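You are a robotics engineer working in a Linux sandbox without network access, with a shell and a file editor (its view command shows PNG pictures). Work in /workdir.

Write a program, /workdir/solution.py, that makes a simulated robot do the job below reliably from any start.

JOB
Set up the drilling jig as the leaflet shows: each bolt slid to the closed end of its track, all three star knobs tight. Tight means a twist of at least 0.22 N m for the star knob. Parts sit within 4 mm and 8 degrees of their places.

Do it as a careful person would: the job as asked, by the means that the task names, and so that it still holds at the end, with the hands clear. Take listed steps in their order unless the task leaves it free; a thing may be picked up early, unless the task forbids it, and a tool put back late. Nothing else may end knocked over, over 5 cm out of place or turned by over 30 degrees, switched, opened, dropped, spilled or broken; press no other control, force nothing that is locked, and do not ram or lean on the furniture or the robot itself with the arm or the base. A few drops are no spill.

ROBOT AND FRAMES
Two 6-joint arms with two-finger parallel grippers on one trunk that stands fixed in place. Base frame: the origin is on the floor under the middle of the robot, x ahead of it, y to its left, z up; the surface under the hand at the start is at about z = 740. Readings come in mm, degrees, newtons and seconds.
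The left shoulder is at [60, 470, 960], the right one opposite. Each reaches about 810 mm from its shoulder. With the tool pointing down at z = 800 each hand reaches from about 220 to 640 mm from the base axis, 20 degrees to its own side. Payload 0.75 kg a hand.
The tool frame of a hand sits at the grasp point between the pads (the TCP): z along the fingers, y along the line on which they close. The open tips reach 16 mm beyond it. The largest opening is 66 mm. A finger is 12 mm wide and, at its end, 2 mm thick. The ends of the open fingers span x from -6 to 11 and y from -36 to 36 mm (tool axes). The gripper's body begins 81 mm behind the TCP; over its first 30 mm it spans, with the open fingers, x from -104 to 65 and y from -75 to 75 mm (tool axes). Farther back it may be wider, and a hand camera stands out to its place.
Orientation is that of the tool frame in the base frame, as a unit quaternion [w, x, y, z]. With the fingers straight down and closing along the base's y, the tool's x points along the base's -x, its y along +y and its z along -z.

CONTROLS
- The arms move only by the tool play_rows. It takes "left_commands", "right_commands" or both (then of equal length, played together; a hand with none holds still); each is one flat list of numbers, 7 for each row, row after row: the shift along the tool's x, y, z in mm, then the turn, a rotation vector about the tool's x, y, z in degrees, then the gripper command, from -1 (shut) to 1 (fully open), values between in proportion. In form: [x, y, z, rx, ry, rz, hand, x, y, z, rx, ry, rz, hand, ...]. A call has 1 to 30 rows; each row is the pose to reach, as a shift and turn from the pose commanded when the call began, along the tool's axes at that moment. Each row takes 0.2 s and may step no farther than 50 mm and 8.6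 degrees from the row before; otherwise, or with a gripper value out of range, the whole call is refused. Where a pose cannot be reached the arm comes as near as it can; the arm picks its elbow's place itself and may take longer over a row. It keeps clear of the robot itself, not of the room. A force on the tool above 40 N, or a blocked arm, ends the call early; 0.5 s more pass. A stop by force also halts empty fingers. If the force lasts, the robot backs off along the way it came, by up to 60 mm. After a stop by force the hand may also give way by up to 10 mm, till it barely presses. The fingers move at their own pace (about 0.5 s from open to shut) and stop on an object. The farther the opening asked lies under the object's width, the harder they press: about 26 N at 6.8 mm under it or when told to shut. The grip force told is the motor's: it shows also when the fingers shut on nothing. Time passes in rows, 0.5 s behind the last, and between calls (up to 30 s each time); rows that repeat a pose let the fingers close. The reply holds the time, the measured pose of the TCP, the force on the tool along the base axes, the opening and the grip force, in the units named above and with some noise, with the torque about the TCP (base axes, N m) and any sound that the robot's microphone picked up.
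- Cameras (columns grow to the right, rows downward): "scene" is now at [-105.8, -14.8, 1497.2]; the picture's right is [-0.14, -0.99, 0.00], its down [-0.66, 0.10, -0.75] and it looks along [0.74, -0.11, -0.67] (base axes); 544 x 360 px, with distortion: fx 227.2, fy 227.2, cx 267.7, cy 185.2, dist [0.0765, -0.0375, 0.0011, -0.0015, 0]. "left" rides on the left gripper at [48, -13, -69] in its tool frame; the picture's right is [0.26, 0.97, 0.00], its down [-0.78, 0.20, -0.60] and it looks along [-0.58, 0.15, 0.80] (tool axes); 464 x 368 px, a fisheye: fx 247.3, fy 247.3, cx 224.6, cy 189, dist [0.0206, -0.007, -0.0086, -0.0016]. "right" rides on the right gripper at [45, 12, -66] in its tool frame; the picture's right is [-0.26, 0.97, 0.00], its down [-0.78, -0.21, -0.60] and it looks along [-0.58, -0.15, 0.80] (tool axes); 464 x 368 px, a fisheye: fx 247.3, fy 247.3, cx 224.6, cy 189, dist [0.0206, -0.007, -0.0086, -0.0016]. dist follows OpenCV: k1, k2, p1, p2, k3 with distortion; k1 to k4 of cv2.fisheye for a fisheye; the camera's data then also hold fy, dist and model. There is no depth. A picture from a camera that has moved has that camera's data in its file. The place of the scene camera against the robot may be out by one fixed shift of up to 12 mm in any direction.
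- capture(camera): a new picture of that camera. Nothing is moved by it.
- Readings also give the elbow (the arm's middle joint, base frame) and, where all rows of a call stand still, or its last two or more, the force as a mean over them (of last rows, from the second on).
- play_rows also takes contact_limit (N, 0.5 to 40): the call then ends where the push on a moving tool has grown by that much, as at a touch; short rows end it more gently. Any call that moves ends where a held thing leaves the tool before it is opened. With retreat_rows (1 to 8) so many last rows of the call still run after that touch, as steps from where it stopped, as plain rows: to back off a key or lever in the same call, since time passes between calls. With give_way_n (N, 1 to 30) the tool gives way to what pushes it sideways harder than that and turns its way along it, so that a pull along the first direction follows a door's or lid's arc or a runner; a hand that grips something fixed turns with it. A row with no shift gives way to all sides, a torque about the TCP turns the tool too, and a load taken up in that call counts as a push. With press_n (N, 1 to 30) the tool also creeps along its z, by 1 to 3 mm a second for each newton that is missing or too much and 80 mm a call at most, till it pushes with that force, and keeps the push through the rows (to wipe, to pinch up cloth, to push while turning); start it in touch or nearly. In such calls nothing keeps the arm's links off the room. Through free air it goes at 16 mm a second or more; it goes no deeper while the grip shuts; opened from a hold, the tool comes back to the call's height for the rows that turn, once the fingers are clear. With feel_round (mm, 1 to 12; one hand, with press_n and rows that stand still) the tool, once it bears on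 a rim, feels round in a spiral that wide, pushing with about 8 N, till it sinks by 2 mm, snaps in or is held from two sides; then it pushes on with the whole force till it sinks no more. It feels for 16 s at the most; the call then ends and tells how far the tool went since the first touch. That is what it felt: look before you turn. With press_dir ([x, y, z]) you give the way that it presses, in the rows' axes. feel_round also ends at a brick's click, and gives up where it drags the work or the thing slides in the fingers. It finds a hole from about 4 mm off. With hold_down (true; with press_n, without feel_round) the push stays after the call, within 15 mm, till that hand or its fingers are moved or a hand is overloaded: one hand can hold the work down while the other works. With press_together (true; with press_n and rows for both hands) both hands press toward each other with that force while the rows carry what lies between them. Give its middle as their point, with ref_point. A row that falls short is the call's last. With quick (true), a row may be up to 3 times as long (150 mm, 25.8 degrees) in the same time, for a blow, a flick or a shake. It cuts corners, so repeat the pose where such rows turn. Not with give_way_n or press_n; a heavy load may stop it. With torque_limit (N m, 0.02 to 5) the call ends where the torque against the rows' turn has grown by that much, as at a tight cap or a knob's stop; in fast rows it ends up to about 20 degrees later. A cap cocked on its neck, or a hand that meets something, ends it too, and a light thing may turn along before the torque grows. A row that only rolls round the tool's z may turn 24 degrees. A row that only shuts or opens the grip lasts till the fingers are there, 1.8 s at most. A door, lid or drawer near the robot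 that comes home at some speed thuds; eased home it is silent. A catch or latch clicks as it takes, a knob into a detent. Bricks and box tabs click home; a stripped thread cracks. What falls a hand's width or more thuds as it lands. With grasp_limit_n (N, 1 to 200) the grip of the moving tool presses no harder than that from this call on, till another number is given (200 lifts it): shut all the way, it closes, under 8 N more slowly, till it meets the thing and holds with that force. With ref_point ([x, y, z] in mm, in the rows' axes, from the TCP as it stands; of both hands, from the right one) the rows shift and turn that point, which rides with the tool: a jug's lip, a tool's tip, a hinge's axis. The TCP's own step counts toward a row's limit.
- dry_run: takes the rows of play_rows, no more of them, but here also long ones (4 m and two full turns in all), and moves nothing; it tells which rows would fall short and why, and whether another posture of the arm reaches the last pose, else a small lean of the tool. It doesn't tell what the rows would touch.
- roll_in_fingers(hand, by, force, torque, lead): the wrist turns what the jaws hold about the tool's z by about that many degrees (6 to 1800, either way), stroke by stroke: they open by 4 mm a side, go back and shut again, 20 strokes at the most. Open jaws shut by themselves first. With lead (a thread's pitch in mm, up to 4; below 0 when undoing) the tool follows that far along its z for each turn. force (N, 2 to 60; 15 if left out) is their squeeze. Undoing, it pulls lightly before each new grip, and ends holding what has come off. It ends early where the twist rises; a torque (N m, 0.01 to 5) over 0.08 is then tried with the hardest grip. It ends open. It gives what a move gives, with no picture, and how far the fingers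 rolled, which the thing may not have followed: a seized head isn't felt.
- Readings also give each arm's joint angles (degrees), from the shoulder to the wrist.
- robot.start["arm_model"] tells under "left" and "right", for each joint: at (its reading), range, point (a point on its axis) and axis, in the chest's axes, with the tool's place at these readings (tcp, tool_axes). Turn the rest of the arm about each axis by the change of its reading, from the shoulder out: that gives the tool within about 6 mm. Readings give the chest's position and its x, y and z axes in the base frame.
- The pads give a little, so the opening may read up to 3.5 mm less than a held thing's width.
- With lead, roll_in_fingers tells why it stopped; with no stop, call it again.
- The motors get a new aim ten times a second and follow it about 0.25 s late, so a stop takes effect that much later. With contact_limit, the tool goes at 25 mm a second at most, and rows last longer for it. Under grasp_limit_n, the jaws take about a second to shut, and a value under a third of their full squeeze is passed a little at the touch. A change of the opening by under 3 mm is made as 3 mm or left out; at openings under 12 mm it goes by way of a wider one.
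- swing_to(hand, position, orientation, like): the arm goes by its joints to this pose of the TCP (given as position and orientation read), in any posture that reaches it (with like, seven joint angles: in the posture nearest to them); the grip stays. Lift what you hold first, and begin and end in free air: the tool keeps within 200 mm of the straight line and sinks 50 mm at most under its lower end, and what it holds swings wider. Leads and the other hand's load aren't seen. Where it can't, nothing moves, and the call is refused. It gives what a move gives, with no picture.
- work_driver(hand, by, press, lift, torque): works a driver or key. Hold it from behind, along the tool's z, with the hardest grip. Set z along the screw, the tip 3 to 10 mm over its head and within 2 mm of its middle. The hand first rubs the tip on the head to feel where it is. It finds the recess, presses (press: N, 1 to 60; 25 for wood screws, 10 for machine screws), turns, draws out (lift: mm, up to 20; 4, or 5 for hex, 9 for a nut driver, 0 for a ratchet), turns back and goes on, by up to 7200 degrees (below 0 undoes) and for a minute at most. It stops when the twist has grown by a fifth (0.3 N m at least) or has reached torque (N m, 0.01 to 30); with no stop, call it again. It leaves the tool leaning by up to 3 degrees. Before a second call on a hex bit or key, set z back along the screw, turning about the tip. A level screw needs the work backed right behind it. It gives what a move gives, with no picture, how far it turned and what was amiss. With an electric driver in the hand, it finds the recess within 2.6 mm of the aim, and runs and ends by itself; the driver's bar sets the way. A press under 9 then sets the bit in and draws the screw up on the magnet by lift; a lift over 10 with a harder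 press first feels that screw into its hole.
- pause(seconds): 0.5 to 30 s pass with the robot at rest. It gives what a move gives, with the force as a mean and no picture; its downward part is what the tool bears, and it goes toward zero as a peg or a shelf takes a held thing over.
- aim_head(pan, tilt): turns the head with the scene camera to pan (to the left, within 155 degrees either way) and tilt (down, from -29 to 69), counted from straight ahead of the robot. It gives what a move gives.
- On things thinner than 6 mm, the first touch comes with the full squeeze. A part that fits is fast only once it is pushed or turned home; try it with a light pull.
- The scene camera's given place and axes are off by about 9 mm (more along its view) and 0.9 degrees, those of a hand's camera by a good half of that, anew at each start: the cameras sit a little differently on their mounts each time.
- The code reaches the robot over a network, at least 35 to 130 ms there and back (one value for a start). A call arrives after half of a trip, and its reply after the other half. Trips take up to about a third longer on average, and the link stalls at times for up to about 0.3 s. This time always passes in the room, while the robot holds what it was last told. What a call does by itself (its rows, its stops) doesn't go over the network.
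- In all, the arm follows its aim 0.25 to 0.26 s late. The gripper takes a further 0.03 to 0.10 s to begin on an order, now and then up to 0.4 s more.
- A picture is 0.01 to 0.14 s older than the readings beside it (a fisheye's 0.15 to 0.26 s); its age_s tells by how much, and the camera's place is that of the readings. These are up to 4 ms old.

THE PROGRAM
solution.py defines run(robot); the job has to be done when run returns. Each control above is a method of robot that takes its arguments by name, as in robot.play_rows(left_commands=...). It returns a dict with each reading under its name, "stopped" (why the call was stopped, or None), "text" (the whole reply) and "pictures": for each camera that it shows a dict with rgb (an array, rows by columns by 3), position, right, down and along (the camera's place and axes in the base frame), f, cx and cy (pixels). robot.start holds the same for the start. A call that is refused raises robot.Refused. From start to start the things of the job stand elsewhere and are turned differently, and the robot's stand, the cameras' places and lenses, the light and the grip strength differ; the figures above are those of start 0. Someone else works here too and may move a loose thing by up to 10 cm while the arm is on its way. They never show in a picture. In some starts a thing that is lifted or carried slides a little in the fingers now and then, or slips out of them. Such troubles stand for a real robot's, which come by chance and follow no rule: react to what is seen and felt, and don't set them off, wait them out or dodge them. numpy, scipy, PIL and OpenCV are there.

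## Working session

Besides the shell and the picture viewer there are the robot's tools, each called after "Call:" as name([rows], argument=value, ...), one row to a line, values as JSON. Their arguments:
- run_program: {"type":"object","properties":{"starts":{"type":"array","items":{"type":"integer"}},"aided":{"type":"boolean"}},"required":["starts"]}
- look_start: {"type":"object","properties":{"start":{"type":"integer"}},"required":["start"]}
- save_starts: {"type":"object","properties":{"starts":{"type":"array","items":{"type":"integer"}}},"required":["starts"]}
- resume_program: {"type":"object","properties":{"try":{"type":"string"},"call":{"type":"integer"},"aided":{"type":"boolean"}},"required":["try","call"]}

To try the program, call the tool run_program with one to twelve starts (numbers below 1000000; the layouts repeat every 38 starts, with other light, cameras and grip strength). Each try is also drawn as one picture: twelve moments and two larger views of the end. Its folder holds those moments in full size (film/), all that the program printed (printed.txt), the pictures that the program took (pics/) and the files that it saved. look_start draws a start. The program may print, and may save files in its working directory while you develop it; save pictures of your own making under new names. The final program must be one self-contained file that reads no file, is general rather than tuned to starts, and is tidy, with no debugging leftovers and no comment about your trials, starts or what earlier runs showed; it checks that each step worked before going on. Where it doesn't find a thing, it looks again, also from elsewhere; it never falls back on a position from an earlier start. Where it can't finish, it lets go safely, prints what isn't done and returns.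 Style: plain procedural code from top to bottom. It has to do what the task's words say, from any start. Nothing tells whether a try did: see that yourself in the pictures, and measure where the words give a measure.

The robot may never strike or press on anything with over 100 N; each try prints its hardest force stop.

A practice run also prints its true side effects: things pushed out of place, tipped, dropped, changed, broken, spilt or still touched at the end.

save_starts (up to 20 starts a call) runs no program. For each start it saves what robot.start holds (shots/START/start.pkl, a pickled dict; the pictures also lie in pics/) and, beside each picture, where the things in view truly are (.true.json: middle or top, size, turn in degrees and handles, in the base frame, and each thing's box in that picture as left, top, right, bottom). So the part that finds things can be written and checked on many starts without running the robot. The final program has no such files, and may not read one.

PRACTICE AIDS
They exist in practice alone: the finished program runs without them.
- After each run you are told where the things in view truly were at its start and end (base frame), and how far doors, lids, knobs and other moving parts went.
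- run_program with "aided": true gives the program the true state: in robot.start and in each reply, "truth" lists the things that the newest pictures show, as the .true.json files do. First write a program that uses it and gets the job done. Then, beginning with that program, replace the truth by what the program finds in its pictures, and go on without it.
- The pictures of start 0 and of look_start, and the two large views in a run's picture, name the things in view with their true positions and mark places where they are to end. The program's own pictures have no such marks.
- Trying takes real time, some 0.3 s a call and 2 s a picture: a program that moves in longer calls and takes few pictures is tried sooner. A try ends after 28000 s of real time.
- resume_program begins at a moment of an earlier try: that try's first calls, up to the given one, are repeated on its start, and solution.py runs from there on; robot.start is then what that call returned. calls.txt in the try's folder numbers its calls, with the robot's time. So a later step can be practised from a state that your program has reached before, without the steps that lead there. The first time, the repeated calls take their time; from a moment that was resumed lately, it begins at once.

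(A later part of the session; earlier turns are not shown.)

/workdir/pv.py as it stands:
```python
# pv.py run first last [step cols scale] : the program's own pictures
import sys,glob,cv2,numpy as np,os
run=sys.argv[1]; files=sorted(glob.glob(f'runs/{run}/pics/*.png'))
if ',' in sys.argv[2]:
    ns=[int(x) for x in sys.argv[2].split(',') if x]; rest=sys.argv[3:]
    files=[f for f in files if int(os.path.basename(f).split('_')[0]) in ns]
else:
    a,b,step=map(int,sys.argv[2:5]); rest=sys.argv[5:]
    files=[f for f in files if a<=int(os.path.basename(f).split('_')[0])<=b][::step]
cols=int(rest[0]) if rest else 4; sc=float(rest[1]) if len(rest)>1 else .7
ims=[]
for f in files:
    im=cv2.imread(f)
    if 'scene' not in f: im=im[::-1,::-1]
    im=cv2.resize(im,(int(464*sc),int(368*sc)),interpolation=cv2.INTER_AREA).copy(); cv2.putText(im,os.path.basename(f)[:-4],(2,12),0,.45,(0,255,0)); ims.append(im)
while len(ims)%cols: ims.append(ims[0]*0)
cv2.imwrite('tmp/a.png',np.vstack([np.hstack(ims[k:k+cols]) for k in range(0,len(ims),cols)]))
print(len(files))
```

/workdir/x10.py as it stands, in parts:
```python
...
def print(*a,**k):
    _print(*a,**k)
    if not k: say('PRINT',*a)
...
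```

View /workdir/tmp/b.png

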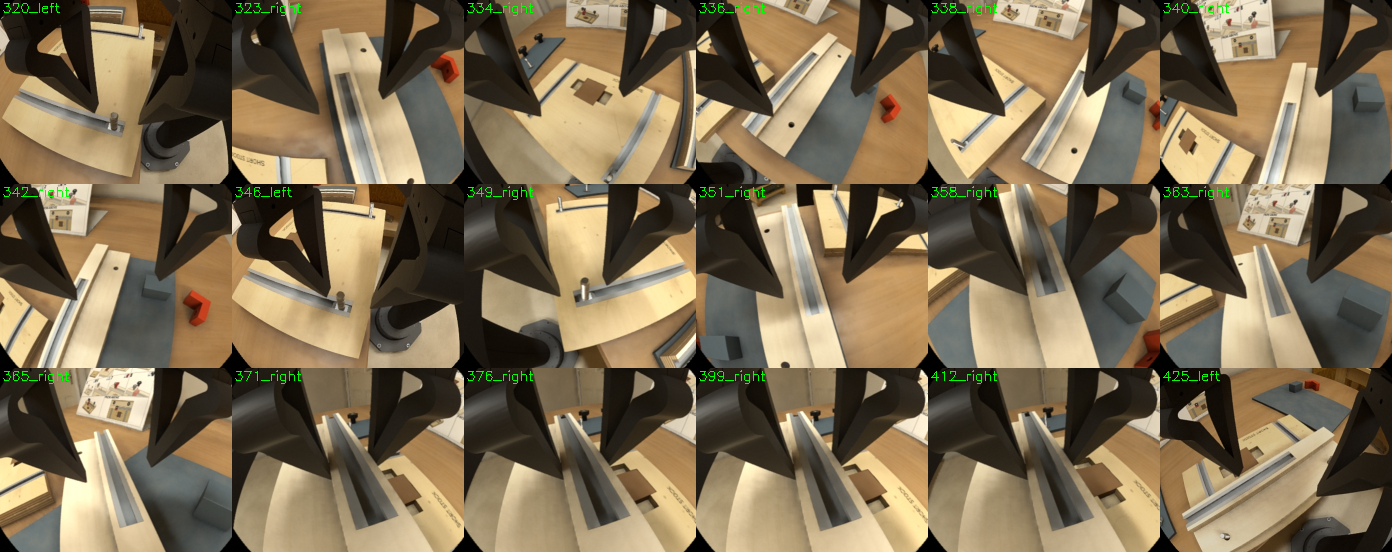

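View /workdir/tmp/c.png

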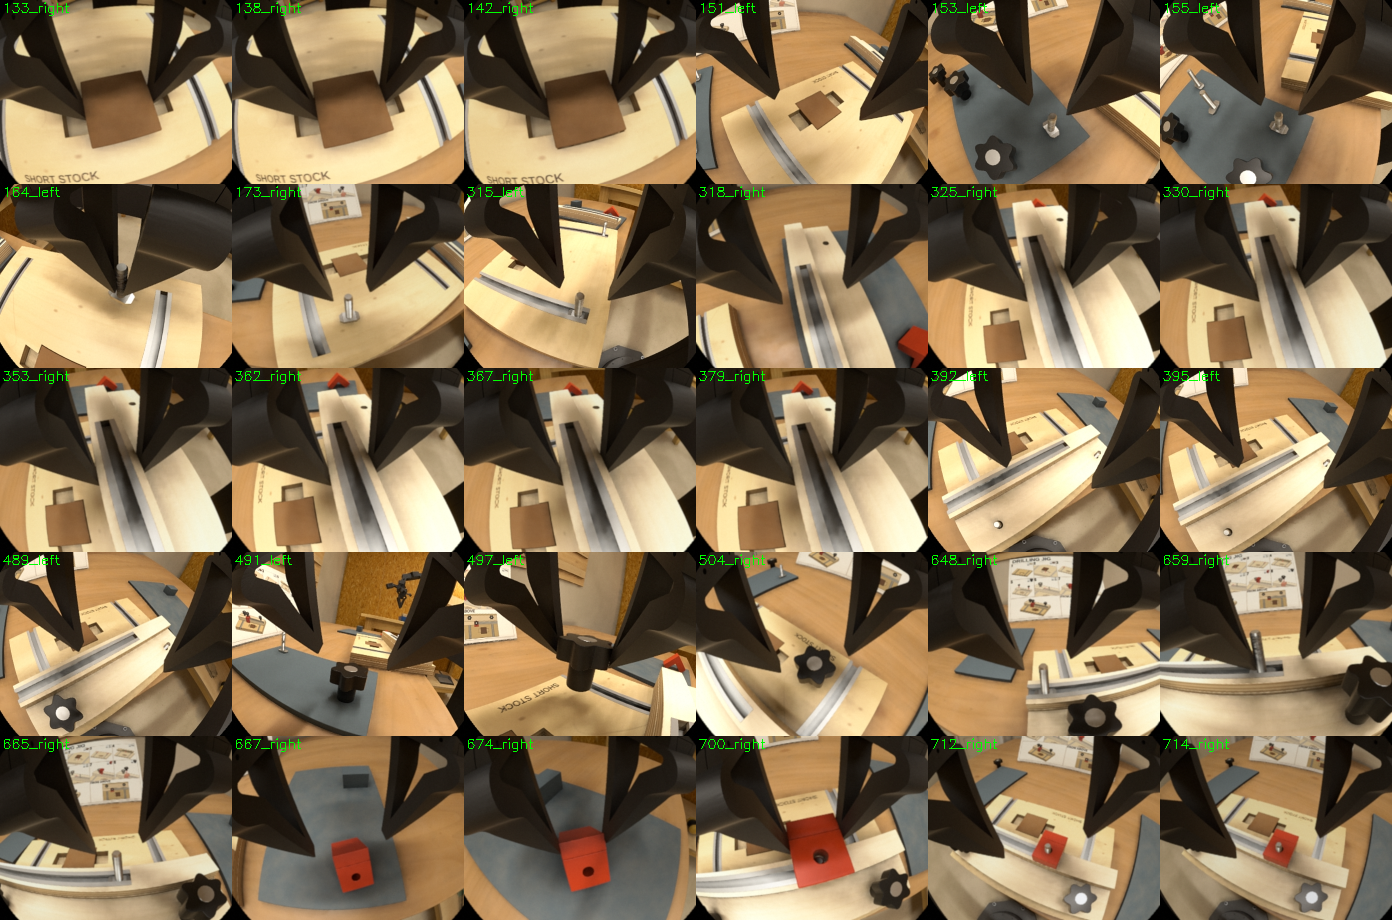

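View /workdir/tmp/d.png

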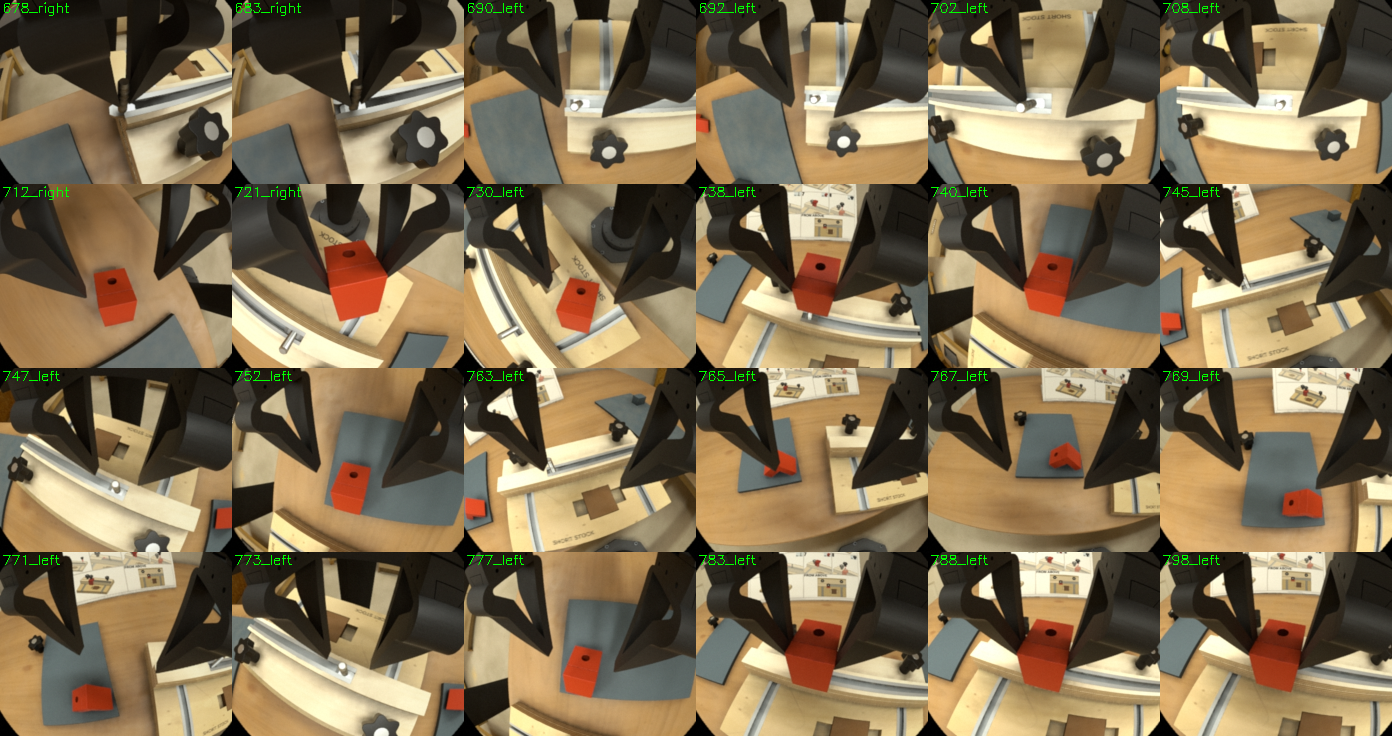

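View /workdir/tmp/a.png

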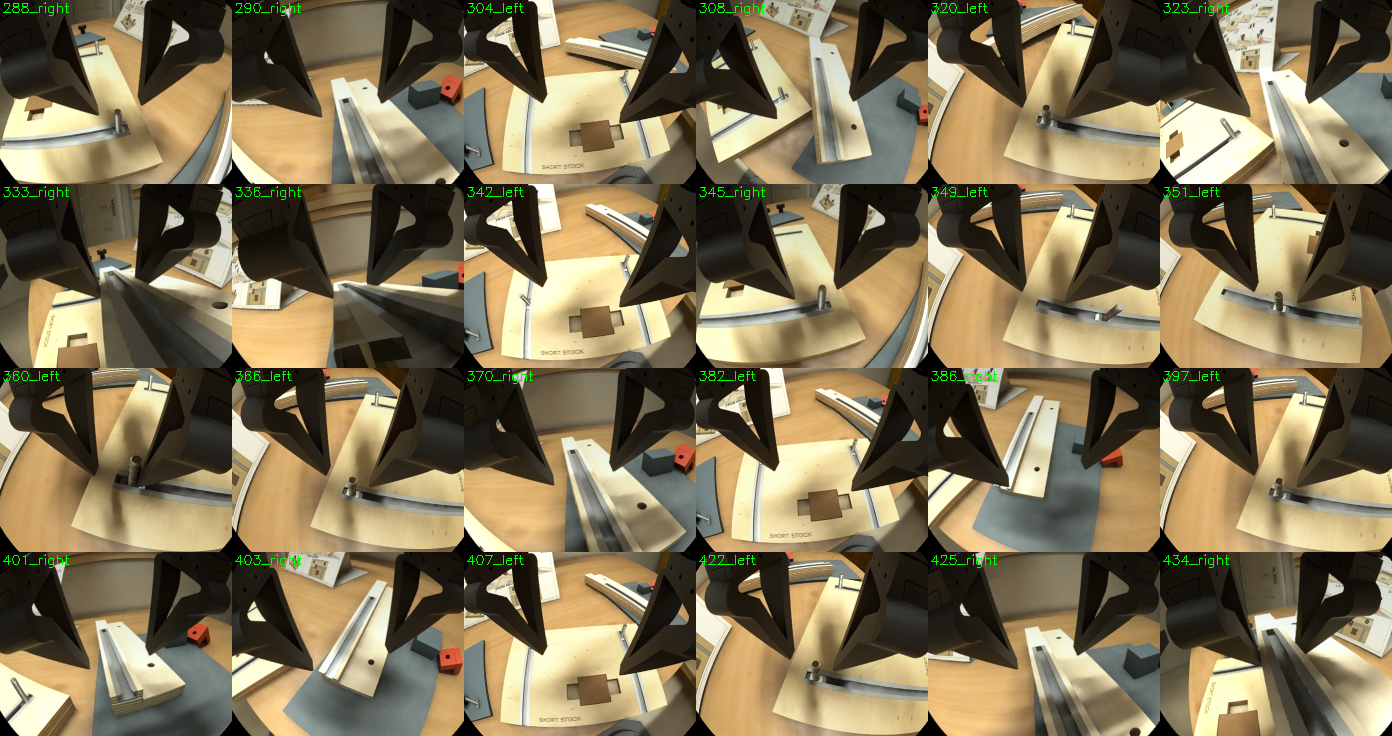

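```bash
cd /workdir; python pv.py 050_start3034 621,626,641,643,653,661 6 0.5; cp tmp/a.png tmp/b.png; python pv.py 050_start3027 67,70,86,90,106,109 6 0.5; python - <<'E'
import cv2,numpy as np
cv2.imwrite('tmp/a.png',np.vstack([cv2.imread('tmp/b.png'),cv2.imread('tmp/a.png')]))
E
python - <<'E'
for r in ('050_start3034','050_start3027'):
    L=[l.split() for l in open(f'runs/{r}/calls.txt')]
    caps=[i for i,l in enumerate(L) if l[3]=='capture']
    import glob,os
    pics=sorted(int(os.path.basename(f).split('_')[0]) for f in glob.glob(f'runs/{r}/pics/*.png'))[3:]
    want={'050_start3034':[(626,641),(412,425)],'050_start3027':[(70,86),(90,106)]}[r]
    for a,b in want:
        i,j=caps[pics.index(a)],caps[pics.index(b)]
        print(r,a,b,[round(float(L[k][1])-float(L[k-1][1]),1) for k in range(i+1,j)])
E
```

```text
6
6
050_start3034 626 641 [1.4, 0.8, 1.1, 0.8, 0.7, 1.6, 1.5, 3.2, 1.8, 2.0, 6.6, 4.0, 4.1]
050_start3034 412 425 [1.2, 1.0, 0.7, 1.0, 0.8, 0.9, 1.0, 1.0, 1.7, 2.0, 5.6, 4.6]
050_start3027 70 86 [1.8, 1.5, 0.8, 0.8, 1.8, 1.5, 7.7, 1.0, 2.0, 6.7, 1.0, 4.8]
050_start3027 90 106 [1.6, 0.8, 0.7, 1.2, 0.8, 0.8, 1.8, 1.6, 6.2, 1.4, 1.8, 2.0, 2.8]
```

View /workdir/tmp/a.png

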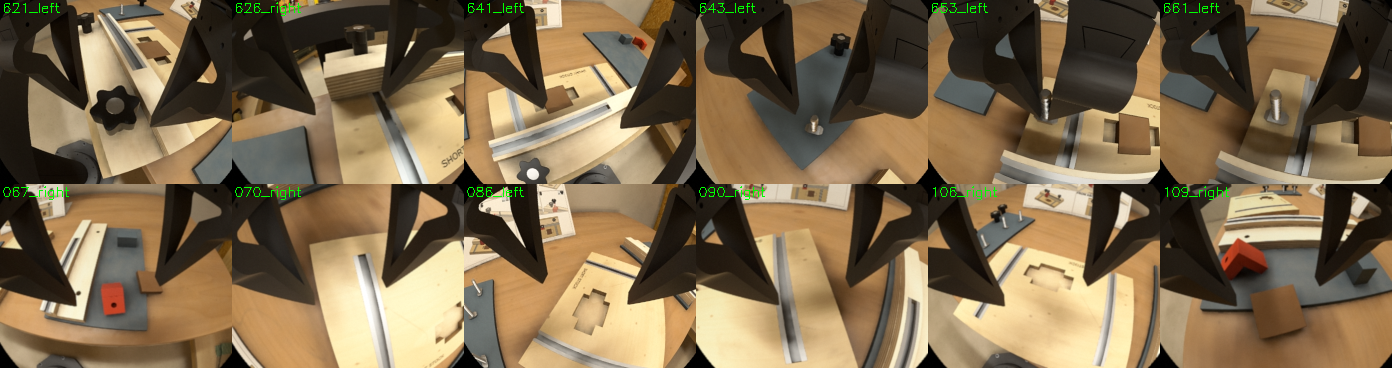

